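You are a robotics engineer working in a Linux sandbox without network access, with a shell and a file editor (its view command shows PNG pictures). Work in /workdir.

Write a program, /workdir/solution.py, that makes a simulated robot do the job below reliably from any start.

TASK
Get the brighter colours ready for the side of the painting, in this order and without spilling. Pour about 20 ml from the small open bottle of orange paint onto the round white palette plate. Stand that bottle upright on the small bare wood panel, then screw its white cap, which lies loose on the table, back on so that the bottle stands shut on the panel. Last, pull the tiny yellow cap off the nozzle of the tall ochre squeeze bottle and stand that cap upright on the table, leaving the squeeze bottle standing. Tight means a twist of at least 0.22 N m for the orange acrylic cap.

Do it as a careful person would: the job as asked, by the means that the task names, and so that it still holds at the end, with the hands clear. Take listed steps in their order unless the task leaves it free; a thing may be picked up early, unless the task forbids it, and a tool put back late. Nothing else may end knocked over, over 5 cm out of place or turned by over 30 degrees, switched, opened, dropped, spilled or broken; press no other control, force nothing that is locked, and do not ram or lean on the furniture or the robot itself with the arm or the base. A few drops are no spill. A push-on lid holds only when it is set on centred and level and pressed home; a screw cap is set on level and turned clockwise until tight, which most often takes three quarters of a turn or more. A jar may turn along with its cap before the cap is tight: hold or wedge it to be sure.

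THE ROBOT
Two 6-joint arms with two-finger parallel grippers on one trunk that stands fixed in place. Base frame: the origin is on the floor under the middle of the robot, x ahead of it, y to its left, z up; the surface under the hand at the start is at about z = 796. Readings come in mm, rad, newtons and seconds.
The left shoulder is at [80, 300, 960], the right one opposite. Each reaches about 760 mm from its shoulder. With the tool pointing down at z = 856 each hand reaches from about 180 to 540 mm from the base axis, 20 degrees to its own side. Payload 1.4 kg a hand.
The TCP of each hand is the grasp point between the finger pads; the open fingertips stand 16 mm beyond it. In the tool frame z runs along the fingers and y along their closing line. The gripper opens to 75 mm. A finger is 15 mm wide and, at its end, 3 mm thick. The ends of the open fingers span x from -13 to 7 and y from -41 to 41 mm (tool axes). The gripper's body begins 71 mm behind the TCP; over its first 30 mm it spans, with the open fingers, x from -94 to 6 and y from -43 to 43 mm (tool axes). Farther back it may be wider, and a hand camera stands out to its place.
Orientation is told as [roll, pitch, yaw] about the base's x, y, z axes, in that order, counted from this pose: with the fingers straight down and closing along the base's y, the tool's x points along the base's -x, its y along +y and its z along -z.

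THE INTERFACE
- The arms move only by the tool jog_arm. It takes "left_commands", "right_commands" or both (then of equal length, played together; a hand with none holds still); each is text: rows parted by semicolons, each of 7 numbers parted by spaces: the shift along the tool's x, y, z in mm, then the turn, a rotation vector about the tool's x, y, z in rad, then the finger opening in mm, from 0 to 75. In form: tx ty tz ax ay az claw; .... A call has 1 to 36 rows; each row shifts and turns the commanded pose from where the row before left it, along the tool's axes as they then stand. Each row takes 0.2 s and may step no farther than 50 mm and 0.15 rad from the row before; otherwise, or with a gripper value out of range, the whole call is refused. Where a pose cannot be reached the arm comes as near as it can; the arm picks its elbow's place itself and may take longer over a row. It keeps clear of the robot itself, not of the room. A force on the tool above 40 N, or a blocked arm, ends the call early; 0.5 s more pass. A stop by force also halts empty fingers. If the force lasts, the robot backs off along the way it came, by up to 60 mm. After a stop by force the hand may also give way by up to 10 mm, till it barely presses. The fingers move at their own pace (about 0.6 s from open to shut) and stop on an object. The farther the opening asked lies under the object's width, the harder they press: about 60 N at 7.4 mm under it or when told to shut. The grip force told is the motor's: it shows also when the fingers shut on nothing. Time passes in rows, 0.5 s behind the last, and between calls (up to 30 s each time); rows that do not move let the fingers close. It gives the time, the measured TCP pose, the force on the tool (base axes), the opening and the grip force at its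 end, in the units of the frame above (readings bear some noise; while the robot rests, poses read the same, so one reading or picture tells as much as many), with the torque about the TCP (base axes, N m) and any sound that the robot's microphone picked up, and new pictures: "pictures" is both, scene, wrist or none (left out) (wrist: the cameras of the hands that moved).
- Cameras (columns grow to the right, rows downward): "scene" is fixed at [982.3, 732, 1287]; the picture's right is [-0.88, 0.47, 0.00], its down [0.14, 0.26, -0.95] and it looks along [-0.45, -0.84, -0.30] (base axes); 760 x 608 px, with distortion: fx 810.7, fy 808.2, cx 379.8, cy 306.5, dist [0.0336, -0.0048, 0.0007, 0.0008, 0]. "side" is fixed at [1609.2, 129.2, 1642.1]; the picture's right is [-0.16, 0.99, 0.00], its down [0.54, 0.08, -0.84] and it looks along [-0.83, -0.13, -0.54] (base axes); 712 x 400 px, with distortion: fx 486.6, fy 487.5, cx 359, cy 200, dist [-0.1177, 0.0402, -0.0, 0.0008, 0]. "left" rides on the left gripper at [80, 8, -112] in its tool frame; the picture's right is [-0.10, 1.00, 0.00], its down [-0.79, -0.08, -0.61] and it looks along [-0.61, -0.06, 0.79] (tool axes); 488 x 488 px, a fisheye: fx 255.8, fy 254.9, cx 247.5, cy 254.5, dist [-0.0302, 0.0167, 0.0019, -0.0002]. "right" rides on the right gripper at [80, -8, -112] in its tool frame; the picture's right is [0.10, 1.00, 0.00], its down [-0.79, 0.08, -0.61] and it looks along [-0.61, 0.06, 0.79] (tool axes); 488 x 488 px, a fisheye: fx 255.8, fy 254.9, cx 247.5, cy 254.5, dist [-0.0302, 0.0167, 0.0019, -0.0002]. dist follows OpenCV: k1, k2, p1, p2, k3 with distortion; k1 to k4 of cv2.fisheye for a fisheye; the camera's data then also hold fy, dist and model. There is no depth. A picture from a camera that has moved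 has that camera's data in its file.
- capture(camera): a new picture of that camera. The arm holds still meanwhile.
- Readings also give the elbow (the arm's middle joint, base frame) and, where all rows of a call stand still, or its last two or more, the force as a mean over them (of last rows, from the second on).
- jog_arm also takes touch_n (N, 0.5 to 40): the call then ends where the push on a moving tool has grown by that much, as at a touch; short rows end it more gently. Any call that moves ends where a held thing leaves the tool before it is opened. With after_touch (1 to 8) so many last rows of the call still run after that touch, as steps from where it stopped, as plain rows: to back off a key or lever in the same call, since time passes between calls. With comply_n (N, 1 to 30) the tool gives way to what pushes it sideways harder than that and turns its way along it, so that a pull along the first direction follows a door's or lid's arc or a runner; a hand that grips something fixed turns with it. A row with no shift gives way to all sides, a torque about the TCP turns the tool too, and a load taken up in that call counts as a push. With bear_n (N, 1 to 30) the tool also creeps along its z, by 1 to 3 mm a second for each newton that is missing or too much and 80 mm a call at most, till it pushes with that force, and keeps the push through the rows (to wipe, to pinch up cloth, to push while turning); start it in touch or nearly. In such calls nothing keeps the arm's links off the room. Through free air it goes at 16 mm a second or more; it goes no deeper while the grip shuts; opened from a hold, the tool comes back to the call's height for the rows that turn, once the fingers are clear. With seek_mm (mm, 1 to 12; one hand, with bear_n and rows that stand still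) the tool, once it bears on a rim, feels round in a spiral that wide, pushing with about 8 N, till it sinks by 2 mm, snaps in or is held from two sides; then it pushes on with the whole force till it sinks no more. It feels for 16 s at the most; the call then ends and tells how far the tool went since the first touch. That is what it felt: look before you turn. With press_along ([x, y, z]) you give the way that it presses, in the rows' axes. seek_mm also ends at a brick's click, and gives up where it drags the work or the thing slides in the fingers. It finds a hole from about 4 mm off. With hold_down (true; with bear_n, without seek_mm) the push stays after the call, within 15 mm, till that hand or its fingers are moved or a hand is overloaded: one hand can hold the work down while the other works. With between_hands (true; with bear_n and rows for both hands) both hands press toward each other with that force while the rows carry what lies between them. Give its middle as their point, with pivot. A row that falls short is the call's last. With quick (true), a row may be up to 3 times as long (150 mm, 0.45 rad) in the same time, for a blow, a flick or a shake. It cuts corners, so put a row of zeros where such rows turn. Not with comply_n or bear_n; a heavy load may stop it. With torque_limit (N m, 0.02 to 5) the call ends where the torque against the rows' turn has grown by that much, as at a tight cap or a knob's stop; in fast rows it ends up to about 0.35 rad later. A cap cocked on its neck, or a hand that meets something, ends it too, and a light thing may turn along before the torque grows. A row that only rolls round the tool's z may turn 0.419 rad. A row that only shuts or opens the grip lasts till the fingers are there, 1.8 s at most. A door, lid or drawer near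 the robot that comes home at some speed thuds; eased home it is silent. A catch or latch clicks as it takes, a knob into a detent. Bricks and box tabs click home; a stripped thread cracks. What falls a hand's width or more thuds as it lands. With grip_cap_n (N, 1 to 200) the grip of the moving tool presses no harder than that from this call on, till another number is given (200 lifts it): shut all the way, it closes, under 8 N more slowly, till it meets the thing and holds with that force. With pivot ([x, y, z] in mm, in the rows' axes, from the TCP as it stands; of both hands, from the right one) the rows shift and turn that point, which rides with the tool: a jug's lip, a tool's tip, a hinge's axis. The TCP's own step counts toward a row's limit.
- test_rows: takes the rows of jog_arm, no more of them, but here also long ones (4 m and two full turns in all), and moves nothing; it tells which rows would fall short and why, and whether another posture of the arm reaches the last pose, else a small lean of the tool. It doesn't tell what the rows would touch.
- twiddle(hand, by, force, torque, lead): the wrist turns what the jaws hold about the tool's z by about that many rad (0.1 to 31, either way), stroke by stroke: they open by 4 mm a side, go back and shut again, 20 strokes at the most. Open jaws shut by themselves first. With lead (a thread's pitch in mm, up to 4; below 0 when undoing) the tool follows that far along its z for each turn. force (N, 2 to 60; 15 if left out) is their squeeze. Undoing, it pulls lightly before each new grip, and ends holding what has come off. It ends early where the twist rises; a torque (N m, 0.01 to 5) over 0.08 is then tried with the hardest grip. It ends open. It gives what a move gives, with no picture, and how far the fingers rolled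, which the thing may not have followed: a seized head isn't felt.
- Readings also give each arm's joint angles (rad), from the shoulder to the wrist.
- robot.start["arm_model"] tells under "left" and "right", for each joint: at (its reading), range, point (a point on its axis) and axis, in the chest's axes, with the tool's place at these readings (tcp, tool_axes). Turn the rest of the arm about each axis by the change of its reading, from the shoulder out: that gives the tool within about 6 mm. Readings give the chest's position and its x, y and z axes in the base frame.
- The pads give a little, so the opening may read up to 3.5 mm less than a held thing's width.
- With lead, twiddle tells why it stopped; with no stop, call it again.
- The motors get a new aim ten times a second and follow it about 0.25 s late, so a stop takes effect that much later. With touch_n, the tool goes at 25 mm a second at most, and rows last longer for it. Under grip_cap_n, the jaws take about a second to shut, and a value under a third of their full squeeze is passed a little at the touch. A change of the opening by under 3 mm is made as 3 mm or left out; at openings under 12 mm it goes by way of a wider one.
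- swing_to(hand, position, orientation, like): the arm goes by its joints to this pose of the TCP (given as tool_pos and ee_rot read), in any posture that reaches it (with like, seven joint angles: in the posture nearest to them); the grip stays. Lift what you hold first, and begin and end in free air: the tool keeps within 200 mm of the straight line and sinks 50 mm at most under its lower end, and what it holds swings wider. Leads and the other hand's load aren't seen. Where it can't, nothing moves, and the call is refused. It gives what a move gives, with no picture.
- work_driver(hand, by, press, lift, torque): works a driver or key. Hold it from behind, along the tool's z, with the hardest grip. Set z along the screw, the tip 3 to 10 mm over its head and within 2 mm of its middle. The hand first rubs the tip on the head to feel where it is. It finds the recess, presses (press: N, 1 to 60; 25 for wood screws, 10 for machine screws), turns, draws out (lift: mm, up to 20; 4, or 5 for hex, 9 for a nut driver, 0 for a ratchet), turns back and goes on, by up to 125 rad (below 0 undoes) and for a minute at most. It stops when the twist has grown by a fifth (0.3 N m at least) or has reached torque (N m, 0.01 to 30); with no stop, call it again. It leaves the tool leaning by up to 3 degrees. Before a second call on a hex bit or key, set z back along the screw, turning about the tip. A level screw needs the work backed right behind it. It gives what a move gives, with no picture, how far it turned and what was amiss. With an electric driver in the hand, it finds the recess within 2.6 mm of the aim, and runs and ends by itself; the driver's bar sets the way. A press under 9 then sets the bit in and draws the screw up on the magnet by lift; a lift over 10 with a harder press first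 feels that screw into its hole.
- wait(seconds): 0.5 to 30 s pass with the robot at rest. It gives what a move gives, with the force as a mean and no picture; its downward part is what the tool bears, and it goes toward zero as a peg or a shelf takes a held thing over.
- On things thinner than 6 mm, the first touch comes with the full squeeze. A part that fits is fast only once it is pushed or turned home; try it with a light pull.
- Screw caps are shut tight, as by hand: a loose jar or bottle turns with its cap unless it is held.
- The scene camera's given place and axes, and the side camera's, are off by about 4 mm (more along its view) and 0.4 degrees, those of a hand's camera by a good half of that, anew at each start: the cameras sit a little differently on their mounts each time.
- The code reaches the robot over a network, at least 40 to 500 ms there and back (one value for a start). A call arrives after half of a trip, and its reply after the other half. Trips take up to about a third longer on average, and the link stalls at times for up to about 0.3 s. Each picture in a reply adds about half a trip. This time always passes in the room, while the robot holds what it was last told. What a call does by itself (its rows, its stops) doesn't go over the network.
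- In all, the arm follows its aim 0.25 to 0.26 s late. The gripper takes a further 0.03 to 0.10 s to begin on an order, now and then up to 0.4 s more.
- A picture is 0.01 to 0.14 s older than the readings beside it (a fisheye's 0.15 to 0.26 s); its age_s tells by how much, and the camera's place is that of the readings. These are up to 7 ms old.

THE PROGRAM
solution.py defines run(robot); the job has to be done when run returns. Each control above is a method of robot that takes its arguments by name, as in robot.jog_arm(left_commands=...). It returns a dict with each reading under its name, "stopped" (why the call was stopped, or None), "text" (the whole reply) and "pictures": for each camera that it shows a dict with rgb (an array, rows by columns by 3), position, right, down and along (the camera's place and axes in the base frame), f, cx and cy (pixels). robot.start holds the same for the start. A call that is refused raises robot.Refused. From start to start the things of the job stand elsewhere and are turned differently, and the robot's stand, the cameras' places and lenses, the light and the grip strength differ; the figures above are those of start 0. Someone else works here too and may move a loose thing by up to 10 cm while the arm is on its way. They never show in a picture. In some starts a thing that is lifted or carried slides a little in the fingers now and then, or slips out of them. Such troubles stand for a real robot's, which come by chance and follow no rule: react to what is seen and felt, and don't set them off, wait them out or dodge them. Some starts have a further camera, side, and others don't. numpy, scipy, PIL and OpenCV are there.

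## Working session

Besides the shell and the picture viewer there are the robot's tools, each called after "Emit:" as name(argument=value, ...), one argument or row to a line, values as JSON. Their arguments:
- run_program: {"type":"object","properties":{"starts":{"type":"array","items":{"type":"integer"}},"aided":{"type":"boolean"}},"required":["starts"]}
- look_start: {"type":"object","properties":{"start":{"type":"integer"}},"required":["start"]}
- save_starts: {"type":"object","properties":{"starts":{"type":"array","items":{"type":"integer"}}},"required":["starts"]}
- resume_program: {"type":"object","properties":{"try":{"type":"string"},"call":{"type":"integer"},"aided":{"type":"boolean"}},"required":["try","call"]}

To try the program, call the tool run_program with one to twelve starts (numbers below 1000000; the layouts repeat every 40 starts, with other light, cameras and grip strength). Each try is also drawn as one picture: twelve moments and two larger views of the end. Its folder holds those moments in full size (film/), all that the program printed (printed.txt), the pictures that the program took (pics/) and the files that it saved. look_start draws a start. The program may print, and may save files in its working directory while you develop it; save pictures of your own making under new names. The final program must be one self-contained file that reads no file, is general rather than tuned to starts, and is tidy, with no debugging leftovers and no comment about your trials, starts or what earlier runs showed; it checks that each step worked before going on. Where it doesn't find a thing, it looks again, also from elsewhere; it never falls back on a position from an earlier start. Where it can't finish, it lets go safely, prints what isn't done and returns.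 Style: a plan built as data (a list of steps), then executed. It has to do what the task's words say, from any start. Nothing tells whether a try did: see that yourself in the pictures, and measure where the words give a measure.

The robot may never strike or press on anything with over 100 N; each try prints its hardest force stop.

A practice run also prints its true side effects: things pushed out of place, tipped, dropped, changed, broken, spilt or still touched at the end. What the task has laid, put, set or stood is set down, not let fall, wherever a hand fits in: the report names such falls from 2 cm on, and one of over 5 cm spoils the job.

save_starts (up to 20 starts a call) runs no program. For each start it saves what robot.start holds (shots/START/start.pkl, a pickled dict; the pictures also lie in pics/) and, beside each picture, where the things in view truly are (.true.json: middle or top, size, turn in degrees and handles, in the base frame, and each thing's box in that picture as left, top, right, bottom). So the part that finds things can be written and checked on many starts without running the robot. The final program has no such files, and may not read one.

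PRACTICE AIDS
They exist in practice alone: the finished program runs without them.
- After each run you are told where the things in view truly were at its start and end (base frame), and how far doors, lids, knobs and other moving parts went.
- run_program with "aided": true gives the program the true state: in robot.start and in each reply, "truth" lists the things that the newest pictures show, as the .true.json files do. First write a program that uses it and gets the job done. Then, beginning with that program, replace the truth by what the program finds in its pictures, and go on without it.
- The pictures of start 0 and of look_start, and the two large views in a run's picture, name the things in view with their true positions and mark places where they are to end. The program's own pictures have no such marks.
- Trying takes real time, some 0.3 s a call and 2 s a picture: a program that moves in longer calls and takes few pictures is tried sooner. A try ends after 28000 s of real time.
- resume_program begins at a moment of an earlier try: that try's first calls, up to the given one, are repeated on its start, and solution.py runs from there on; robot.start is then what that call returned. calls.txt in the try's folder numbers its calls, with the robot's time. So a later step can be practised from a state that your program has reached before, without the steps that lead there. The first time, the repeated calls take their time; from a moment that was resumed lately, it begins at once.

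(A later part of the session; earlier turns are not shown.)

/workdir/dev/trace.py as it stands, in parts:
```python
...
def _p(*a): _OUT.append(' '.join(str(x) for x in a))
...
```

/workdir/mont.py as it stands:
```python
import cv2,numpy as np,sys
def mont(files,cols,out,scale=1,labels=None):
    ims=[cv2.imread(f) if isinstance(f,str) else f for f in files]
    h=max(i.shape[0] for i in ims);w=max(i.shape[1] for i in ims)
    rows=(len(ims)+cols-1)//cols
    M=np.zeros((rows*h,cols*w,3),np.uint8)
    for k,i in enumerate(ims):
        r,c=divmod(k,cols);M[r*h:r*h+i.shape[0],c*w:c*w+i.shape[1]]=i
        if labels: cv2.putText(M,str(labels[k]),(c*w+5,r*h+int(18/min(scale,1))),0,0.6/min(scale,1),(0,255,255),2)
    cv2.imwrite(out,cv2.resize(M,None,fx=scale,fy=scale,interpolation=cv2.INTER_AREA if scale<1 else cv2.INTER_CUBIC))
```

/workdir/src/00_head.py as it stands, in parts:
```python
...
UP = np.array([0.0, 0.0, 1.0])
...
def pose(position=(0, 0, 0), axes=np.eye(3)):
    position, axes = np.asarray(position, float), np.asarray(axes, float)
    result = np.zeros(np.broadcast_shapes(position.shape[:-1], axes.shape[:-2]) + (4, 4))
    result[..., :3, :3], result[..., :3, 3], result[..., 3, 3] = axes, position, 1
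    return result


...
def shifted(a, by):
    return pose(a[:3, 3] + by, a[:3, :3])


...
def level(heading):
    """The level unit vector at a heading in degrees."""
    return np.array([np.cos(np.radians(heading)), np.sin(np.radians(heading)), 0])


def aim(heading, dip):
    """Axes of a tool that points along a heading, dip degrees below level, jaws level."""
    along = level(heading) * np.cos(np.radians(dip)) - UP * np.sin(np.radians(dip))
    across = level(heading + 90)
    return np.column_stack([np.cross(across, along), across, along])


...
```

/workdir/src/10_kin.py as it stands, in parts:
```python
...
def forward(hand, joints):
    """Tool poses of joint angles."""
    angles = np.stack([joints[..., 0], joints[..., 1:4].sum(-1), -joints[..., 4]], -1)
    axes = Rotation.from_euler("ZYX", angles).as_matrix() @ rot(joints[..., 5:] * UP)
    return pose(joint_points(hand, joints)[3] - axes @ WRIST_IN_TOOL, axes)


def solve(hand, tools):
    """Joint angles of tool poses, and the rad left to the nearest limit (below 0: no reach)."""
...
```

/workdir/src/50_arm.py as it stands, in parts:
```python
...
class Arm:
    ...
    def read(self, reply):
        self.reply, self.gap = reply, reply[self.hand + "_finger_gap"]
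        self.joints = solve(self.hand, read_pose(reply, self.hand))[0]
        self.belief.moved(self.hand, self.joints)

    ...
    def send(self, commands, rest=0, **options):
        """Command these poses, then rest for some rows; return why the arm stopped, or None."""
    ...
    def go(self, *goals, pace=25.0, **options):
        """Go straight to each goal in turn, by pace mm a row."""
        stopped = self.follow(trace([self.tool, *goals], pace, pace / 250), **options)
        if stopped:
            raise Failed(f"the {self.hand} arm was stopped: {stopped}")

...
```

```bash
cd /workdir && cat src/70_bottle.py src/90_run.py && cat build.sh && cat dev/trace.py && cat core.py
```

```text
# ---------------------------------------------------------------- the orange bottle

GRIP_HEIGHT, GRIP_DIP, BOTTLE_FORCE, BOTTLE_WEIGHT = 82.0, 16.0, 45, 1.85
LIP_RADIUS = 11.8
SAFE_TILT, LAST_TILT = 50, 100      # degrees
PUDDLE_DEPTH = 14.0                 # from the plate's rim down to the paint's surface
AREA_PER_ML = 230.0                 # the paint spreads till it is a good 4 mm deep
RUN_ON = 1.7                        # seconds for which it still runs after a picture


def side_way(foot, heading):
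    """Tool poses that lead from the side onto the bottle standing at foot."""
    grasp = pose(foot + GRIP_HEIGHT * UP, aim(heading, GRIP_DIP))
    return [shifted(grasp, up * UP - back * level(heading)) for back, up in ((75, 35), (50, 8), (0, 0))]


def foot_of(job, name):
    return job.belief.at(name) - UP * THINGS[name].shape.height / 2


def clasp_bottle(job, arm):
    """Close a hand round the standing bottle, looking all the way whether it is still there."""
    for _ in range(4):
        foot = foot_of(job, "bottle")
        headings = range(-100, 101, 5)
        heading = headings[job.best(arm, [side_way(foot, heading) for heading in headings], 0 * np.array(headings),
                                    "reach the bottle", opening=OPEN, ignore=("table", "bottle"))]
        job.travel(arm, side_way(foot, heading)[0])
        if job.approach(arm, "bottle", lambda: side_way(foot_of(job, "bottle"), heading), 2.0):
            arm.grip(0, BOTTLE_FORCE)
            if 42 < arm.gap < 52:
                return
            arm.grip(OPEN)
            arm.go(*side_way(foot, heading)[1::-1])
        job.find("bottle")
    raise Failed("the fingers did not close on the bottle")


def take_bottle(job):
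    arm = job.right
    clasp_bottle(job, arm)
    job.belief.put("bottle", job.belief.place("bottle"), spread(2, 1.5), "right")
    arm.go(shifted(arm.tool, 25 * UP), shifted(arm.tool, 70 * UP), pace=12, load=BOTTLE_WEIGHT)
    job.check_hold("bottle")


def upright(job, name, heading):
    """The axes that a carried thing has when it is upright and the tool points along a heading."""
    along = job.belief.in_hand(name)[2, :3]
    return rot(UP * (np.radians(heading) - np.arctan2(along[1], along[0])))


def stood(job, name, foot, heading):
    """The tool pose at which a carried thing stands upright on foot."""
    place = pose(foot + UP * THINGS[name].shape.height / 2, upright(job, name, heading))
    return place @ inverse(job.belief.in_hand(name))


Pouring = namedtuple("Pouring", "lip heading toward")


def tipped(job, pouring, tilts):
    """The tool poses at which the bottle is tilted by so many degrees over the pouring spot."""
    tilts = np.radians(np.array(tilts, float))
    toward = level(pouring.toward)
    turn = rot(tilts[:, None] * np.cross(UP, toward))
    hanging = BOTTLE.height * np.cos(tilts) + (BOTTLE.radius - LIP_RADIUS) * np.sin(tilts)
    lips = pouring.lip + np.maximum(TABLE_Z + 60 + hanging - pouring.lip[2], 0)[:, None] * UP
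    middles = lips - turn @ (UP * BOTTLE.height / 2 + LIP_RADIUS * toward)
    return pose(middles, turn @ upright(job, "bottle", pouring.heading)) @ inverse(job.belief.in_hand("bottle"))


def in_sight(job, view, tools, spots):
    """For each tool pose, the share of a puddle's rim round its spot that the camera would see."""
    cameras = tools @ inverse(job.right.tool) @ view.pose
    rims = spots[:, None] + 48 * np.array([level(heading) for heading in range(0, 360, 30)])
    return sample(view.clear, view.lens((rims - cameras[:, None, :3, 3]) @ cameras[:, :3, :3])).mean(1)


def choose_pouring(job):
    """The way to pour that has most room, with the lip low over the plate and the puddle in sight."""
    plate, random = job.belief.at("plate"), job.space.random
    view = job.check_hold("bottle")
    view.hide(BOTTLE.hull(job.belief.place("bottle")))
    # A trial is the lip's offset from the plate, the tool's heading, and the turn from it to the pour.
    trials = random.uniform([-45, -45, 45, -100, -130], [45, 45, 115, 100, 130], (4000, 5))
    for scatter in (10, 6, 3, 0):
        trials = trials[(np.hypot(*trials[:, :2].T) < 50) & (trials[:, 2] > 45) & (trials[:, 2] < 125)
                        & (np.abs(trials[:, 4]) > 35)]
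        pourings = [Pouring(plate + trial[:3], trial[3], trial[3] + trial[4]) for trial in trials]
        ways = np.array([tipped(job, pouring, (45, 75, 98)) for pouring in pourings])
        spots = plate + trials[:, :3] * [1, 1, 0] - PUDDLE_DEPTH * UP
        costs = (0.15 * np.hypot(*trials[:, :2].T) + 0.2 * trials[:, 2]
                 + 0.1 * np.abs(np.abs(trials[:, 4]) - 90) - 40 * in_sight(job, view, ways[:, 1], spots) + 40)
        if not scatter:
            return pourings[job.best(job.right, ways, costs, "pour", enough=28)]
        leaders = trials[np.argsort(-job.merits(job.right, ways, enough=28) + costs)[:25]]
        trials = np.vstack([leaders, np.repeat(leaders, 20, 0) + random.normal(0, scatter, (500, 5))])


def paint_on_plate(job, view):
    """Millilitres of orange paint on the plate, from the area of its puddle; None if the plate is gone."""
    view, plate = job.sight.shaded(view, "plate"), job.belief.place("plate")
    rim = fit_outline(view, PLATE, plate, spread(4, 1), 4)
    if not rim or rim.share < 0.5:
        return None
    steps = np.arange(-100.0, 101)
    offsets = np.stack(np.meshgrid(steps, steps, [-PUDDLE_DEPTH]), -1)[:, :, 0]
    orange = sample(view.like["orange"] * view.clear, view.pixel(plate[:3, 3] + offsets)) > 0.5
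    orange &= np.linalg.norm(offsets[..., :2], axis=-1) < 98
    orange = cv2.morphologyEx(orange.astype(np.uint8), cv2.MORPH_OPEN, np.ones((7, 7)))
    outlines = cv2.findContours(orange, cv2.RETR_EXTERNAL, cv2.CHAIN_APPROX_NONE)[0]
    return sum(cv2.contourArea(cv2.convexHull(outline)) for outline in outlines) / AREA_PER_ML


def lean_over_plate(job):
    """Bring the bottle over the plate and tilt it to short of pouring; give the way to pour."""
    arm = job.right
    for _ in range(4):
        job.find("plate")
        pouring, plate = choose_pouring(job), job.belief.at("plate")
        job.travel(arm, tipped(job, pouring, [0])[0], pace=15)
        for tilts in ((10, 20, 30), (40, SAFE_TILT)):
            arm.go(*tipped(job, pouring, tilts), pace=15)
            there = job.sight.notice(job.check_hold("bottle"), "plate")
            if not there or np.linalg.norm(job.belief.at("plate") - plate) > 20:
                arm.go(*tipped(job, pouring, range(tilts[-1] - 10, -1, -10)), pace=15)
                break
        else:
            arm.settle(tipped(job, pouring, [SAFE_TILT])[0], 4)
            return pouring
    raise Failed("the plate was not under the bottle")


def trickle(job, pouring, tilt, millilitres):
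    """Tilt on by small steps till the puddle, with what is still to run, is full; give the last tilt."""
    arm, poured, rate, then = job.right, None, 0.0, 0.0
    for _ in range(90):
        arm.follow(tipped(job, pouring, [tilt]), pictures="wrist")
        now = arm.reply["time"]
        seen = paint_on_plate(job, job.sight.plain_view("right", arm.reply["pictures"]["right"], arm.gap))
        if seen is None or not job.holds("bottle") or tilt > LAST_TILT:
            break
        rate = 0 if poured is None else max(seen - poured, 0) / (now - then)
        missing = millilitres - seen - RUN_ON * rate
        if missing < rate * (now - then) / 2:
            break
        poured, then = seen, now
        tilt += 2 if seen < 0.3 else float(np.clip(0.4 + 0.3 * (np.clip(missing / 5, 0.8, 2.5) - rate), 0, 1))
    arm.go(*tipped(job, pouring, [tilt - 6, tilt - 12]), pace=15)
    return tilt


def pour(job, millilitres):
    """Pour while the hand's camera measures the puddle, and top it up if it is short."""
    arm, poured, tilt = job.right, None, SAFE_TILT
    for _ in range(4):
        if poured is None:
            pouring = lean_over_plate(job)
        tilt = trickle(job, pouring, max(tilt - 3, SAFE_TILT), millilitres)
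        job.robot.wait(seconds=1.5)
        poured = paint_on_plate(job, job.check_hold("bottle"))
        enough = poured is not None and poured > 0.88 * millilitres
        if enough or poured is None:
            arm.go(*tipped(job, pouring, np.linspace(tilt - 20, 0, 7)), pace=15)
        if enough:
            print(f"About {poured:.0f} ml of paint lie on the plate.")
            return
    raise Failed("too little paint came out")


def choose_stand(job):
    """Where on the panel to stand the bottle, as an offset from its middle, and the tool's heading."""
    top = job.belief.at("panel") * [1, 1, 0] + PANEL_Z * UP
    offsets = [np.zeros(3)] + [reach * level(heading) for reach in (12, 24) for heading in range(0, 360, 45)]
    trials = [(offset, heading) for offset in offsets for heading in range(-60, 101, 10)]
    ways = [[stood(job, "bottle", top + offset - back * level(heading), heading) for back in (0, 30, 60)]
            for offset, heading in trials]
    spots = top + np.array([offset for offset, _ in trials])
    stretch = np.linalg.norm((spots - SHOULDER["left"])[:, :2], axis=1)
    crowding = 150 - np.linalg.norm((spots - job.belief.at("squeeze"))[:, :2], axis=1)
    costs = (0.2 * np.linalg.norm(spots - top, axis=1) + 0.5 * np.maximum(stretch - 670, 0)
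             + 0.3 * np.maximum(crowding, 0))
    return trials[job.best(job.right, ways, costs, "stand the bottle on the panel", ignore=("table",))]


def stand_bottle(job):
    arm, belief = job.right, job.belief

    def over_spot(height):
        return stood(job, "bottle", belief.at("panel") * [1, 1, 0] + offset + (PANEL_Z + height) * UP, heading)

    for _ in range(4):
        job.find("panel")
        (offset, heading), panel = choose_stand(job), belief.at("panel")
        job.travel(arm, over_spot(50), pace=15)
        job.check_hold("bottle")
        if job.is_there("panel", panel):
            break
    else:
        raise Failed("the panel was not under the bottle")
    arm.go(over_spot(12), pace=10)
    job.check_hold("bottle")
    arm.settle(over_spot(10), 2)
    arm.go(over_spot(0), pace=4)
    for depth in (2, 8, 14):
        arm.follow([over_spot(-depth)] * 3, load=0)
        if foot_of(job, "bottle")[2] > PANEL_Z - depth - 5:
            break
    job.release(arm, "bottle", PANEL_Z, OPEN)
    arm.go(*side_way(foot_of(job, "bottle"), heading)[1::-1], pace=12)
    if not job.sight.notice(job.look("right"), "bottle"):
        job.find("bottle")
    if np.abs(carry(inverse(belief.place("panel")), belief.at("bottle"))[:2]).max() > 45:
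        raise Failed("the bottle does not stand on the panel")


def hold_bottle(job):
    """Steady the bottle with the left hand, once the right hand has made way."""
    next(job.lookouts())
    clasp_bottle(job, job.left)


PLAN = [
    ("find the things", survey, {}),
    ("take the orange bottle", take_bottle, {}),
    ("pour 20 ml on the plate", pour, {"millilitres": 20}),
    ("stand the bottle on the panel", stand_bottle, {}),
    ("hold the bottle with the left hand", hold_bottle, {}),
]


def run(robot):
    job = Job(robot)
    for index, (title, step, arguments) in enumerate(PLAN):
        try:
            step(job, **arguments)
        except (Failed, robot.Refused) as error:
            print(f"Could not {title}: {error}.")
            print("Not done:", "; ".join(later for later, _, _ in PLAN[index:]))
            return
    print("All done.")
#!/bin/bash
# build.sh [clean | extra files...]
cd /workdir
if [ "$1" = clean ]; then cat src/*.py > solution.py; else cat src/*.py "$@" dev/trace.py > solution.py; fi
python3 -m py_compile solution.py && wc -l solution.py


# ======== practice only ========
import pickle as _pk, threading as _th, os as _os, sys as _sys, faulthandler as _fh, time as _tm, traceback as _tb, copy as _cp
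np.set_printoptions(suppress=True,precision=1,linewidth=200)
_NAMES={'bottle':'orange acrylic bottle','squeeze':'yellow paint squeeze bottle','cap':'orange acrylic cap','panel':'bare wood panel','plate':'palette plate','roll':'paper towel roll','tip':'nozzle cap','pail':'water pail'}
_LOG=[];_TRUTH={};_J=[None];_N=[0];_BASE=[0];_OUT=[]
def _p(*a): _OUT.append(' '.join(str(x) for x in a))
class _Spy:
    def __init__(s,r): s._r=r;s.start=r.start;s.Refused=r.Refused;s._note('start',{},r.start)
    def _note(s,k,kw,r):
        for t in r.get('truth',[]) or []: _TRUTH[t['name']]=t
        r=dict(r)
        if 'pictures' in r: r['pictures']={n:{**p,'rgb':cv2.imencode('.png',p['rgb'])[1]} for n,p in r['pictures'].items()}
        _LOG.append(('call',k,kw,r))
    def __getattr__(s,k):
        def f(**kw):
            r=getattr(s._r,k)(**kw);_N[0]+=1;s._note(k,kw,r);return r
        return f
def _wrap(cls,name,after):
    f=getattr(cls,name)
    def g(self,*a,**k):
        r=f(self,*a,**k);after(self,r,*a,**k);return r
    setattr(cls,name,g)
def _a_send(s,r,*a,**k):
    qc=solve(s.hand,s.command)[0];_LOG.append(('send',s.hand,qc,s.joints,s.drag.copy(),s.load,r))
    _p(' #%d'%_N[0],s.hand[0],'t',s.reply['time'],'tcp',s.tool[:3,3],'cmd-q',np.degrees(qc-s.joints),'gap',s.gap,'F',s.reply[s.hand+'_wrist_force'],'M',s.reply[s.hand+'_wrist_torque'],{a:b for a,b in k.items() if a!='rest'} or '',r or '')
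_wrap(Arm,'send',_a_send)
def _a_go(s,r,*g,**k): _OUT[-1]+=' off %s'%(difference(g[-1],s.tool)*[1,1,1,57.3,57.3,57.3])
_wrap(Arm,'go',_a_go)
_fuse=Belief.fuse
def _fuse2(s,view,name,fit,floor,gate=25.):
    m=difference(fit.pose,s.seen(view,name))*[1,1,1,57.3,57.3,57.3];r=_fuse(s,view,name,fit,floor,gate)
    _p('   fuse #%d'%_N[0],view.name,name,'share %.2f n %d'%(fit.share,fit.count),m,'' if r else 'REJECTED');_LOG.append(('fuse',_N[0],view.name,name,fit,r));return r
Belief.fuse=_fuse2
def _a_notice(s,r,view,name):
    if not r:_p('   notice #%d'%_N[0],view.name,name,'no',[(round(o.weight,2),o.fit.pose[:2,3].round().tolist()) for o in s.sightings[name] if o.view is view])
_wrap(Sight,'notice',_a_notice)
_wrap(Belief,'put',lambda s,r,name,place,*a,**k:_p('   put',name,place[:3,3],a[1:] or k))
_wrap(Space,'route',lambda s,r,*a,**k:_p('   route',[x[:3,3].round().tolist() for x in r]))
_init=Job.__init__
def _init2(s,r): _J[0]=s;_init(s,r)
Job.__init__=_init2
def _errors():
    b=_J[0].belief;o=[]
    for n in b.base:
        t=_TRUTH.get(_NAMES.get(n))
        if t and 'centre' in t: o.append('%s %s'%(n,(b.at(n)-t['centre']).round().astype(int).tolist()))
    return ' '.join(o)
def _stepper(title,step):
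    def f(job,**k):
        st={a:v for a,v in vars(job).items() if a not in('robot','arms','left','right','space','sight')}
        arms={h:{a:v for a,v in vars(m).items() if a not in('robot','belief','reply')} for h,m in job.arms.items()}
        _LOG.append(('state',title,_N[0],_pk.dumps(({a:(vars(v) if a=='belief' else v) for a,v in st.items()},arms,set(job.sight.sure)))))
        _p('==',title,'call',_N[0]);t=_tm.time();c=_N[0]
        try: return step(job,**k)
        except Failed as e: _p('FAILED',e);print('  failed:',title,'-',e,'(call %d)'%_N[0]);raise
        finally:
            _p('-- err',_errors(),'| %.0fs'%(_tm.time()-t),*[h[0]+str(np.degrees(job.belief.part(h+' joints'))) for h in HANDS])
    return f
PLAN=[(p[0],_stepper(*p[:2]),*p[2:]) for p in PLAN]
_run=run
def _save():
    open('trace.txt','w').write('\n'.join(_OUT)+'\n');_pk.dump([tuple(tuple(v) if isinstance(v,Fit) else v for v in e) for e in _LOG],open('log.pkl','wb'))
def run(robot,_limit=2400):
    def bark():
        print('WATCHDOG',flush=True);_save();_fh.dump_traceback(file=_sys.__stderr__);_os._exit(3)
    for x in(_LOG,_OUT,_TRUTH):x.clear()
    _N[0]=_BASE[0];tm=_th.Timer(_limit,bark);tm.daemon=True;tm.start()
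    try: _run(_Spy(robot))
    except Exception: print(_tb.format_exc()[-1200:]);_p(_tb.format_exc())
    finally: tm.cancel();_save()
_pop=paint_on_plate
def paint_on_plate(job,view):
    r=_pop(job,view);_p('   paint',r and round(r,1),'lean %.1f'%lean(job.belief.place('bottle')));return r
import glob,pickle,json,time,sys
for _f in sorted(glob.glob('/workdir/src/*.py')): exec(compile(open(_f).read(),_f,'exec'))
from mont import mont
from plot import Plot
np.set_printoptions(suppress=True,precision=2,linewidth=170)
def bgr(a): return np.ascontiguousarray(a[...,::-1])
def T0(s):
    T={}
    for f in glob.glob(f'/workdir/shots/{s}/pics/*.true.json'):
        for t in json.load(open(f))['things']: T[t['name']]=t
    return T
def shot(s): return pickle.load(open(f'/workdir/shots/{s}/start.pkl','rb'))
def draw(im,view,shape,place,col=(0,255,0),k=1,o=(0,0)):
    for u in view.pixel(shape.outline(place,view.eye)[0]): cv2.circle(im,tuple(np.round(((u-o)*k+(k-1)/2)*16).astype(int).tolist()),12,col,-1,cv2.LINE_AA,4)
def crop(view,c,half,k,fits=()):
    u=np.round(view.pixel(c)).astype(int)-half;im=cv2.warpAffine(bgr(view.rgb),np.array([[k,0,-u[0]*k+(k-1)/2],[0,k,-u[1]*k+(k-1)/2]],float),(int(2*half*k),)*2,flags=cv2.INTER_CUBIC)
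    for i,(sh,pl) in enumerate(fits): draw(im,view,sh,pl,[(0,255,0),(255,0,255),(255,255,0)][i%3],k,u)
    return im
NAMES={'bottle':'orange acrylic bottle','squeeze':'yellow paint squeeze bottle','cap':'orange acrylic cap','panel':'bare wood panel','plate':'palette plate','roll':'paper towel roll'}
def ideal(s):
    "a Job whose belief holds the truth"
    class R: start=shot(s)
    j=Job(R);t=T0(s)
    for n,k in THINGS.items():
        if n=='tip':continue
        c=np.array(t[NAMES[n]]['centre']) if n!='pail' else np.array(t['palette plate']['centre'])+([50,-196,40] if s!=24 else [-196,-50,40])
        j.belief.put(n,pose([c[0],c[1],k.floor+k.shape.height/2],rot(UP*np.radians(t[NAMES[n]]['yaw'] if n=='panel' else 0))),spread(3 if n not in('roll','pail') else 10,1));j.sight.sure.add(n)
    return j
def setarm(j,h,T,gap=None):
    a=j.arms[h];a.joints=solve(h,T)[0];j.belief.moved(h,a.joints)
    if gap:a.gap=gap
def log(run): return pickle.load(open(f'/workdir/runs/{run}/log.pkl','rb'))
def pic(p): return {**p,'rgb':cv2.imdecode(p['rgb'],1)}
def calls(run):
    "call number -> (name, kw, reply)"
    return [e[1:] for e in log(run) if e[0]=='call']
def img(C,n,cam): return bgr(pic(C[n][2]['pictures'][cam])['rgb'])
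class Stop(BaseException):pass
class Replay:
    "returns the logged replies in order"
    class Refused(Exception):pass
    def __init__(s,run,n,last):
        s.C=calls(run);s.first=s.n=n;s.last=last;s.base=([e[2] for e in log(run) if e[0]=='state'] or [0])[0]
        s.start=s.reply(0)
    def reply(s,i):
        r=dict(s.C[i][2]);r['pictures']={k:pic(p) for k,p in r.get('pictures',{}).items()};return r
    def __getattr__(s,k):
        def f(**kw):
            s.n+=1
            if s.n>s.last or s.n-s.base>=len(s.C) or s.C[s.n-s.base][0]!=k: raise Stop((s.n,k))
            return s.reply(s.n-s.base)
        return f
def restore(run,title,last=9999):
    e=[e for e in log(run) if e[0]=='state' and e[1].startswith(title)][0]
    r=Replay(run,e[2],last);j=Job(r);st,arms,sure=pickle.loads(e[3])
    for a,v in st.items():
        if a=='belief': vars(j.belief).update(v)
        else: setattr(j,a,v)
    for h,d in arms.items(): vars(j.arms[h]).update(d)
    j.sight.sure=set(sure);return j
def play(j,step,**k):
    try: step(j,**k)
    except (Stop,Failed) as e: print('stop',repr(e))
```

```bash
cd /workdir; cat t10.py; cat t11.py; cat resume.py; ls runs; ls dev
```

```text
from core import *
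rows=[]
for run in sys.argv[1:]:
    L=log(run);T={h:read_pose(L[0][3],h) for h in HANDS};prev={h:solve(h,T[h])[0] for h in HANDS};last=None
    for e in L:
        if e[0]=='call' and e[1]=='jog_arm':
            for h in HANDS:
                Q=[solve(h,T[h])[0]]
                for row in e[2].get(h+'_commands','').split(';'):
                    if row.strip():
                        v=np.array(row.split(),float);T[h]=T[h]@pose(v[:3],rot(v[3:6]));Q.append(solve(h,T[h])[0])
                if len(Q)>1:last=np.array(Q)
        if e[0]=='send' and not e[6]:
            h=e[1];q=e[3]
            # how far the command has gone since its last reversal
            run_=np.zeros(6)
            for j in range(6):
                d=np.diff(last[:,j])[::-1];s=np.sign(d[np.abs(d)>1e-5][:1].sum());k=0
                while k<len(d) and d[k]*s>=-1e-5:run_[j]+=d[k];k+=1
            off=pose([-15,0,4])
            tq=((forward(h,q+1e-4*np.eye(6))@off)[:,2,3]-(forward(h,q)@off)[2,3])/1e-4/1000
            rows.append((run,np.degrees(last[-1]-q),np.degrees(run_),np.degrees(q-prev[h]),e[5]>0,tq));prev[h]=q
R=np.array([r[1] for r in rows]);D=np.array([r[2] for r in rows]);Mv=np.array([r[3] for r in rows]);Ld=np.array([r[4] for r in rows]);TQ=np.array([r[5] for r in rows])
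ims=[]
for j in range(6):
    m=(np.abs(D[:,j])>(2.2 if j in(1,2,3) else 1.2))|((np.abs(Mv[:,j])>.25)&(Mv[:,j]*D[:,j]>0));d=np.sign(D[m,j])
    A=np.c_[d,d*np.abs(TQ[m,j]),Ld[m]*TQ[m,j],np.ones(m.sum())];x=np.linalg.lstsq(A,R[m,j],rcond=None)[0]
    print(j+1,m.sum(),'fric, fric/m, sag deg/m, bias',x,'rms',np.std(R[m,j]-A@x).round(2))
    P=Plot((-.8,.8),(-4,4),420,350,.2,1)
    for ld in(0,1):
        for s in(-1,1):
            k=m&(Ld==ld)&(np.sign(D[:,j])==s);P.dots(TQ[k,j],R[k,j],2*ld+(s>0),2)
    ims.append(P.im)
mont(ims,3,'v/a.png')
import core
from core import *
j=restore('012_start0','pour',82);ims=[]
old=core.paint_on_plate
def new(job,view):
    r=old(job,view)
    if r and job.robot.n<80:
        v=job.sight.shaded(view,'plate');im=bgr(v.rgb).copy();im[v.clear<.5]//=2;draw(im,v,PLATE,job.belief.place('plate'))
        for u in v.pixel(job.belief.at('plate')-14*UP+98*np.array([level(h) for h in range(0,360,6)])): cv2.circle(im,tuple(u.astype(int).tolist()),1,(255,0,0),-1)
        cv2.putText(im,'%d %.1f'%(job.robot.n,r),(5,480),0,.6,(0,255,255));ims.append(im)
    return r
core.paint_on_plate=new
play(j,pour,millilitres=20);ims=ims[:3]
j=restore('012_start33','hold',89);play(j,hold_bottle)
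v=j.sight.open_view('left',j.robot.reply(89)['pictures']['left'],75);im=bgr(v.rgb).copy();im[v.clear<.5]//=2;draw(im,v,BOTTLE,j.belief.place('bottle'));ims.append(im)
f=fit_room(v,8);print(f.count,np.degrees(rotvec(f.pose[:3,:3])),j.belief.expect(v,'bottle')[1])
g,s=j.belief.expect(v,'bottle');f=fit_outline(j.sight.shaded(v,'bottle'),BOTTLE,g,3*s+spread(2,1),8);print(f.share,difference(f.pose,g));draw(im,v,BOTTLE,f.pose,(255,0,255))
print([(m,f.pose[:3,3]) for m,f in search(v,BOTTLE,805,WORK_MIDDLE,WORK_RADIUS)])
mont(ims,4,'v/a.png',.85)
"resume.py RUN title-prefix [extra files]: build a solution that resumes from a logged step"
import sys,pickle,base64,zlib,subprocess
run,title=sys.argv[1:3]
L=pickle.load(open(f'/workdir/runs/{run}/log.pkl','rb'))
e=[e for e in L if e[0]=='state' and e[1].startswith(title)][0]
subprocess.run(['./build.sh',*sys.argv[3:]],cwd='/workdir')
open('/workdir/solution.py','a').write(f'''
import base64 as _b64, zlib as _zl
_STATE=_pk.loads(_zl.decompress(_b64.b64decode({base64.b64encode(zlib.compress(e[3]))!r})))
_BASE[0]={e[2]}
def _init3(s,r):
    r.start.setdefault('pictures',{{}});_init2(s,r);st,arms,sure=_STATE
    for a,v in st.items():
        if a=='belief': vars(s.belief).update(v)
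        else: setattr(s,a,v)
    for h,d in arms.items(): vars(s.arms[h]).update(d)
    s.sight.sure=set(sure)
Job.__init__=_init3
_k=[i for i,p in enumerate(PLAN) if p[0].startswith({title!r})]
PLAN=PLAN[_k[0]:] if _k else PLAN[-1:]
''')
print('resume',run,'call',e[2])
003_start32
004_start1
005_start1
006_start1
006_start12
006_start32
006_start7
007_start1
007_start12
007_start32
007_start7
008_start15
008_start2
008_start24
008_start25
008_start33
008_start38
008_start6
008_start9
009_start1
009_start6
010_start1
010_start12
010_start19
010_start6
011_start1
011_start12
011_start19
011_start6
012_start0
012_start24
012_start33
base.py
cam.py
dog.py
dump.py
dumpall.py
e1.py
e2.py
e3.py
e4.py
fit.py
kin.py
plan0.py
trace.py
vis.py
```

```bash
cd /workdir && cat runs/012_start24/trace.txt | cut -c1-220 | sed -n '1,400p' | grep -v 'fuse' | tail -90
```

```text
 #27 r t 42.8 tcp [ 638.8 -475.1  940.2] cmd-q [-0.1 -2.3 -0.5 -1.6 -0.1  0.2] gap 46.8 F [-0.1, 0.5, -4.0] M [-0.07, -0.04, -0.02]   off [ 0.2  1.1  1.  -0.1 -0.1  0.5]
 #29 r t 45.1 tcp [ 641.9 -464.   928.3] cmd-q [-0.2 -1.8 -0.2 -2.   0.2  0.8] gap 46.8 F [9.2, -2.4, -0.5] M [-0.06, 0.1, -0.01]   off [ 0.6  0.1  0.6  0.1 -0.  -0.3]
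 #31 r t 46.5 tcp [ 641.1 -463.6  931. ] cmd-q [-0.2  0.4 -1.8 -1.2 -0.4  0.5] gap 46.8 F [-2.5, 0.6, -2.6] M [-0.07, 0.01, 0.06] {'pictures': 'wrist'} 
   paint 0.0 lean 50.2
 #32 r t 47.5 tcp [ 643.6 -462.2  925.2] cmd-q [-0.3  0.  -0.1 -2.5  0.3  0.4] gap 46.8 F [-2.7, 2.1, -1.8] M [-0.08, 0.08, 0.01] {'pictures': 'wrist'} 
   paint 0.0 lean 51.9
 #33 r t 48.6 tcp [ 643.  -462.5  925.1] cmd-q [-0.4 -1.5 -0.7 -1.8  0.5  0.8] gap 46.8 F [9.9, -2.5, -0.7] M [-0.07, 0.08, 0.04] {'pictures': 'wrist'} 
   paint 0.0 lean 53.7
 #34 r t 49.6 tcp [ 643.5 -462.1  923.6] cmd-q [-0.4 -0.6 -0.6 -1.9  0.9  0.6] gap 46.8 F [-6.6, 1.3, -3.1] M [-0.13, 0.04, -0.02] {'pictures': 'wrist'} 
   paint 0.0 lean 55.9
 #35 r t 50.6 tcp [ 644.3 -461.7  923.8] cmd-q [-0.3 -1.5 -0.4 -1.9  0.8  0.6] gap 46.8 F [7.3, -1.6, -1.9] M [-0.09, 0.05, 0.01] {'pictures': 'wrist'} 
   paint 0.0 lean 58.1
 #36 r t 51.7 tcp [ 643.5 -461.3  921.9] cmd-q [-0.2 -1.8 -0.3 -1.3  0.7  0.5] gap 46.8 F [8.5, -2.5, -2.5] M [-0.13, 0.05, 0.03] {'pictures': 'wrist'} 
   paint 0.0 lean 60.2
 #37 r t 52.8 tcp [ 642.8 -459.5  922.9] cmd-q [-0.2 -1.7 -0.9 -1.4  0.8  0.7] gap 46.8 F [5.5, -1.7, -3.9] M [-0.09, -0.01, 0.04] {'pictures': 'wrist'} 
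   paint 0.0 lean 61.8
 #38 r t 53.8 tcp [ 645.7 -460.8  936.1] cmd-q [-0.1 -1.7 -0.9 -1.7  0.5  0.6] gap 46.8 F [4.7, -0.7, -2.6] M [-0.12, 0.04, -0.01] {'pictures': 'wrist'} 
   paint 0.0 lean 64.3
 #39 r t 54.9 tcp [ 646.6 -460.3  929.3] cmd-q [-0.1 -1.8  0.5 -2.1  0.8  1. ] gap 46.8 F [13.7, -3.6, -0.5] M [-0.05, 0.12, 0.03] {'pictures': 'wrist'} 
   paint 0.0 lean 65.6
 #40 r t 55.9 tcp [ 640.3 -457.8  926. ] cmd-q [-0.  -2.2  0.7 -2.4  0.7  0.8] gap 46.8 F [-8.4, 3.1, -5.1] M [-0.17, -0.04, 0.02] {'pictures': 'wrist'} 
   paint 0.0 lean 68.2
 #41 r t 57.0 tcp [ 647.3 -459.2  932.8] cmd-q [-0.1 -2.3  0.5 -2.6  0.9  1.1] gap 46.8 F [7.8, -2.0, -0.2] M [-0.09, 0.06, 0.0] {'pictures': 'wrist'} 
   paint 0.0 lean 69.7
 #42 r t 58.1 tcp [ 642.  -457.1  932. ] cmd-q [-0.2 -2.  -0.2 -1.6  1.2  1. ] gap 46.8 F [7.7, -3.0, -1.5] M [-0.1, 0.09, -0.03] {'pictures': 'wrist'} 
   paint 0.0 lean 71.8
 #43 r t 59.1 tcp [ 650.2 -459.4  945.7] cmd-q [-0.3 -1.  -0.5 -2.4  1.2  0.8] gap 46.4 F [-5.7, 2.3, -4.6] M [-0.12, 0.05, 0.02] {'pictures': 'wrist'} 
   paint 0.0 lean 74.2
 #44 r t 60.2 tcp [ 639.7 -455.7  929.8] cmd-q [-0.3 -1.6 -0.6 -1.7  1.1  0.7] gap 46.4 F [9.4, -2.9, -0.7] M [-0.14, 0.08, 0.01] {'pictures': 'wrist'} 
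   paint 0.5 lean 76.1
 #45 r t 61.2 tcp [ 650.9 -459.6  950.2] cmd-q [-0.3 -0.5 -0.9 -1.9  1.3  0.7] gap 46.4 F [-8.1, 3.0, -5.1] M [-0.17, 0.01, 0.01] {'pictures': 'wrist'} 
   paint 0.0 lean 76.9
 #46 r t 62.3 tcp [ 641.4 -455.3  936.1] cmd-q [-0.5  0.  -0.1 -1.4  1.5  0.4] gap 46.4 F [4.7, -1.1, 1.4] M [-0.14, 0.06, 0.03] {'pictures': 'wrist'} 
   paint 0.0 lean 79.0
 #47 r t 63.3 tcp [ 648.2 -459.8  946.6] cmd-q [-0.4 -0.5 -0.3 -2.6  1.4  0.7] gap 46.4 F [-10.5, 4.1, -4.8] M [-0.08, 0.01, -0.03] {'pictures': 'wrist'} 
   paint 0.0 lean 80.9
 #48 r t 64.4 tcp [ 642.7 -458.4  940.5] cmd-q [-0.3 -2.   0.1 -2.2  1.5  0.9] gap 46.4 F [8.5, -4.6, -1.1] M [-0.07, 0.09, 0.02] {'pictures': 'wrist'} 
   paint 0.4 lean 82.8
 #49 r t 65.5 tcp [ 645.5 -458.2  949.9] cmd-q [-0.2 -1.1 -0.7 -1.8  1.4  0.7] gap 46.4 F [-9.9, 5.3, -4.7] M [-0.1, -0.09, -0.1] {'pictures': 'wrist'} 
   paint 4.1 lean 84.2
 #50 r t 66.5 tcp [ 644.5 -457.6  942.5] cmd-q [-0.2 -0.7 -0.4 -1.7  1.   0.3] gap 46.4 F [4.2, -1.8, -0.3] M [-0.01, 0.03, -0.02] {'pictures': 'wrist'} 
   paint 7.3 lean 84.0
 #51 r t 67.5 tcp [ 646.1 -458.8  949.5] cmd-q [-0.1 -0.3 -0.6 -1.5  0.5  0.8] gap 46.4 F [-9.1, 3.9, -3.9] M [-0.11, -0.05, 0.03] {'pictures': 'wrist'} 
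   paint 10.6 lean 84.2
 #52 r t 68.6 tcp [ 646.1 -457.9  944.6] cmd-q [-0.1 -2.1  0.5 -2.1  0.9  0.2] gap 46.4 F [6.5, -3.6, -1.8] M [0.01, 0.02, 0.02] {'pictures': 'wrist'} 
   paint 12.3 lean 83.8
 #53 r t 69.6 tcp [ 644.3 -457.2  951. ] cmd-q [-0.3 -1.7 -0.8 -1.4  1.2  0.2] gap 46.4 F [1.0, -0.3, -4.4] M [-0.08, -0.01, -0.04] {'pictures': 'wrist'} 
   paint 14.1 lean 84.4
 #54 r t 70.7 tcp [ 648.2 -459.9  947.9] cmd-q [-0.2 -0.1  0.5 -1.7  0.7  0.6] gap 46.4 F [-9.9, 4.1, -1.8] M [-0.09, -0.01, 0.01] {'pictures': 'wrist'} 
   paint 15.6 lean 84.1
 #55 r t 71.7 tcp [ 641.5 -456.2  939.8] cmd-q [-0.3 -2.   0.7 -1.6  1.3  0.4] gap 46.4 F [5.2, -1.8, -1.5] M [-0.15, 0.0, -0.02] {'pictures': 'wrist'} 
   paint 16.9 lean 84.9
 #56 r t 72.8 tcp [ 645.6 -457.4  948.5] cmd-q [-0.3 -2.   0.1 -2.4  1.2  0.3] gap 46.2 F [-3.2, 1.1, -4.7] M [-0.04, -0.07, -0.01] {'pictures': 'wrist'} 
   paint 19.2 lean 84.5
 #57 r t 74.5 tcp [ 646.2 -459.   940.4] cmd-q [ 0.2  0.  -0.7 -1.2  0.2  0.1] gap 46.4 F [-6.9, 2.3, -3.4] M [0.0, -0.05, -0.03]   off [-1.2  0.8 -4.5  0.   0.5  0.1]
   paint 21.1 lean 72.5
 #60 r t 83.3 tcp [ 629.6 -496.1  934.5] cmd-q [ 0.  -1.7  0.6 -3.  -1.1 -1.2] gap 46.2 F [8.3, -0.3, -2.2] M [0.07, 0.04, 0.03]   off [-0.5 -2.4  6.7 -0.4 -0.3 -0. ]
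-- err bottle [-3, 4, 5] squeeze [-3, 2, 1] plate [-2, 4, 10] panel [-1, 5, 1] pail [-35, -63, 0] roll [16, 15, 0] cap [-5, 5, 1] | 153s l[ 0.3  0.1  0.2  1.2  0.7 -4.4] r[ 0.6  0.1 -0.1  1.6 -0.5  2.7]
== stand the bottle on the panel call 60
   notice #61 right panel no []
   notice #62 scene panel no [(np.float64(0.63), [552.0, -214.0])]
   notice #63 side panel no [(np.float64(0.08), [806.0, 193.0])]
   route [[535.0, -256.0, 1005.0], [420.0, -130.0, 1060.0]]
 #65 r t 91.7 tcp [ 419.  -127.4 1062.2] cmd-q [-0.2  0.2 -0.9 -0.4 -0.1  0. ] gap 45.4 F [-2.5, -1.9, -4.5] M [-0.07, -0.11, -0.01]   off [ 1.  -2.6 -2.2 -0.2  0.3 -0.2]
   route [[551.0, -191.0, 940.0]]
 #68 r t 96.0 tcp [ 552.6 -191.6  938.1] cmd-q [-0.  -0.3  0.3 -2.  -1.3 -0.2] gap 45.4 F [3.0, 4.0, -0.9] M [-0.01, 0.05, -0.01]   off [-1.6  0.6  2.1 -0.  -0.5 -0.3]
 #71 r t 98.3 tcp [ 550.  -192.5  903.8] cmd-q [-0.3  0.1 -0.2 -1.2 -0.1  0.7] gap 45.4 F [0.1, 1.7, 0.0] M [-0.09, 0.11, -0.06]   off [ 1.2  0.1 -2.   0.1  0.5  0.2]
 #73 r t 99.6 tcp [ 553.5 -193.4  901.7] cmd-q [-0.   0.2 -1.  -0.8 -0.6  0.6] gap 45.4 F [-6.2, -5.1, -1.7] M [-0.03, -0.06, 0.01]   off [-1.3  0.8 -1.6 -0.3 -0.2 -0.1]
 #74 r t 100.6 tcp [ 552.3 -192.5  899.3] cmd-q [ 0.4  0.2 -0.2 -1.  -1.1  0.3] gap 45.4 F [-0.4, -1.5, 1.9] M [0.0, 0.09, 0.08]   off [-0.1 -0.1  0.8 -0.3  0.5  0.1]
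 #75 r t 101.9 tcp [ 552.4 -191.7  893.3] cmd-q [ 0.2  0.6 -0.2 -1.  -0.9 -0.1] gap 45.4 F [-2.5, -3.0, 0.9] M [0.04, 0.02, 0.06]   off [-0.1 -0.9 -3.2 -0.1  0.3 -0.1]
 #76 r t 103.3 tcp [ 553.  -193.4  892.6] cmd-q [0.  1.5 0.5 0.5 0.6 0.4] gap 45.4 F [-0.5, 1.4, 2.7] M [0.01, 0.21, -0.05]  
 #77 r t 105.2 tcp [ 552.5 -193.2  889.7] cmd-q [-0.   1.2  0.7  0.1  0.6  0.2] gap 75.0 F [-0.1, -0.2, 3.1] M [-0.03, -0.04, -0.1] {'grip_cap_n': 20} 
   put bottle [ 549.  -189.6  875.5] {}
 #78 r t 107.7 tcp [ 489.7 -140.7  925.1] cmd-q [ 0.  -0.6 -0.3 -0.4 -0.5  0.2] gap 75.0 F [0.5, 0.1, -2.6] M [0.05, 0.04, 0.02]   off [ 1.8 -0.6  0.9 -0.  -0.9 -0.4]
-- err bottle [-7, 8, 1] squeeze [-4, 2, 1] plate [-2, 4, 10] panel [-1, 5, 1] pail [-35, -63, 0] roll [16, 15, 0] cap [-5, 5, 1] | 47s l[ 0.3  0.1  0.2  1.2  0.7 -4.4] r[ 0.7  0.3 -0.3  1.8 -0.7  2.8]
== hold the bottle with the left hand call 79
   route [[420.0, -130.0, 1060.0]]
 #81 r t 110.7 tcp [ 419.1 -129.9 1063.6] cmd-q [-0.4  0.5  0.2 -0.2  0.4 -0.4] gap 75.0 F [-4.1, -2.3, -3.5] M [0.02, -0.05, -0.05]   off [ 0.9 -0.1 -3.6 -0.2 -0.1 -0. ]
   route [[546.0, -118.0, 927.0]]
 #84 l t 116.2 tcp [ 548.2 -119.1  927.6] cmd-q [-0.2  0.9 -1.   0.5 -0.5  0.3] gap 75.0 F [-10.3, 6.5, 1.5] M [0.01, 0.04, 0.04]   off [-1.9  0.7 -1.   0.4  1.  -0.1]
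 #85 l t 117.1 tcp [ 544.1 -118.   923. ] cmd-q [-0.1  0.8 -1.   0.9 -0.5  0. ] gap 75.0 F [-6.3, 3.2, -0.1] M [-0.03, -0.12, 0.02]   off [ 2.2 -0.4  3.7 -0.5 -1.  -0. ]
 #87 l t 118.8 tcp [ 548.4 -144.7  899.3] cmd-q [-0.3  0.6 -1.   0.3  0.5 -0.1] gap 75.0 F [-3.1, 3.1, 2.3] M [0.05, 0.09, -0.06]   off [-0.8  0.3  0.3  0.5  0.4  0.1]
 #89 l t 120.9 tcp [ 552.7 -194.4  890.9] cmd-q [-0.3  0.6 -0.2  0.3  0.2 -0.3] gap 75.0 F [-14.6, 11.9, 0.7] M [-0.04, -0.11, -0.05]   off [-0.6 -0.1  0.7 -0.  -0.  -0.4]
 #91 l t 122.2 tcp [ 551.  -196.1  889.3] cmd-q [-0.2  0.8 -1.1  1.  -0.2  0.1] gap 75.0 F [-11.9, 9.0, -0.2] M [-0.02, -0.08, 0.03]   off [ 1.7  0.9  2.3  0.1 -0.1  0.3]
 #92 l t 123.2 tcp [ 553.6 -194.7  891. ] cmd-q [-0.   0.5 -0.4  0.4  0.3  0.1] gap 75.0 F [-12.3, 8.7, 1.3] M [-0.05, -0.03, 0.01]   off [-0.9 -0.5  0.6 -0.3  0.1 -0.1]
 #93 l t 124.1 tcp [ 551.  -194.5  886.6] cmd-q [-0.1 -1.  -0.8  0.1 -0.3 -0. ] gap 75.0 F [10.3, -7.9, -1.5] M [0.04, 0.02, 0.0]   off [ 1.7 -0.7  4.9 -0.2 -0.7 -0.2]
 #94 l t 125.2 tcp [ 554.  -195.6  898.8] cmd-q [-0.1  1.1 -0.9  0.5 -0.3  0.3] gap 75.0 F [-12.0, 8.7, 1.0] M [0.0, -0.04, 0.07]   off [-1.3  0.4 -7.3  0.3  0.6  0.2]
 #96 l t 126.5 tcp [ 553.9 -195.3  891.5] cmd-q [ 0.1  0.6 -0.1  0.  -0.2 -0. ] gap 75.0 F [2.2, -3.2, -0.3] M [0.07, -0.02, 0.05]   off [-0.8 -0.3  0.1 -0.  -0.1  0. ]
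 #98 l t 129.7 tcp [ 554.3 -196.1  891.1] cmd-q [ 0.   0.1  0.3  0.8 -0.   0.2] gap 47.2 F [3.2, -1.5, 1.1] M [0.04, 0.07, 0.05] {'grip_cap_n': 45} 
-- err bottle [-3, 3, 0] squeeze [-4, 1, 1] plate [-3, 3, 10] panel [-2, 4, 1] pail [-35, -63, 0] roll [16, 15, 0] cap [-5, 4, 2] | 47s l[ 0.9  0.7  0.1  2.1  0.5 -4.4] r[ 0.6  0.1 -0.1  1.8 -0.7  2.7]
```

```bash
cd /workdir && cat > dev/e5.py <<'EOF'

def experiment(job):
    arm=job.right
    arm.go(shifted(arm.tool, 120 * UP - 20 * level(0)))
    arm.go(pose((500,-200,1110),aim(15,55)))
    q0=solve('right',arm.command)[0]
    def to(d,rows=1):
        a=solve('right',arm.command)[0]
        arm.send([forward('right',a+(q0+np.radians(d)-a)*(k+1)/rows) for k in range(rows)])
    tri=np.r_[np.arange(0,10),np.arange(10,-10,-1),np.arange(-10,5)]
    _p('phase all small')
    for v in tri: to(v*np.array([.08,.17,.17,.12,.1,.1]))
    _p('phase opposite')
    for v in tri: to(v*np.array([.08,.17,-.17,.12,.1,.1]),3)
    _p('phase jumps')
    for rows in (1,4):
        for v in (10,-4,6,-10,3,-8,10): to(v*np.array([.08,.17,.17,.12,.1,.1]),rows)
        for v in (-4,6,-10,3,-8,10): to(v*np.array([.08,.17,-.17,.12,.1,.1]),rows)
    _p('phase wait')
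    for _ in range(3):
        arm.read(job.robot.wait(seconds=3));arm.send([arm.command])
PLAN=[("experiment",experiment,{})]
EOF
./build.sh dev/e5.py
```

```text
1511 solution.py
```

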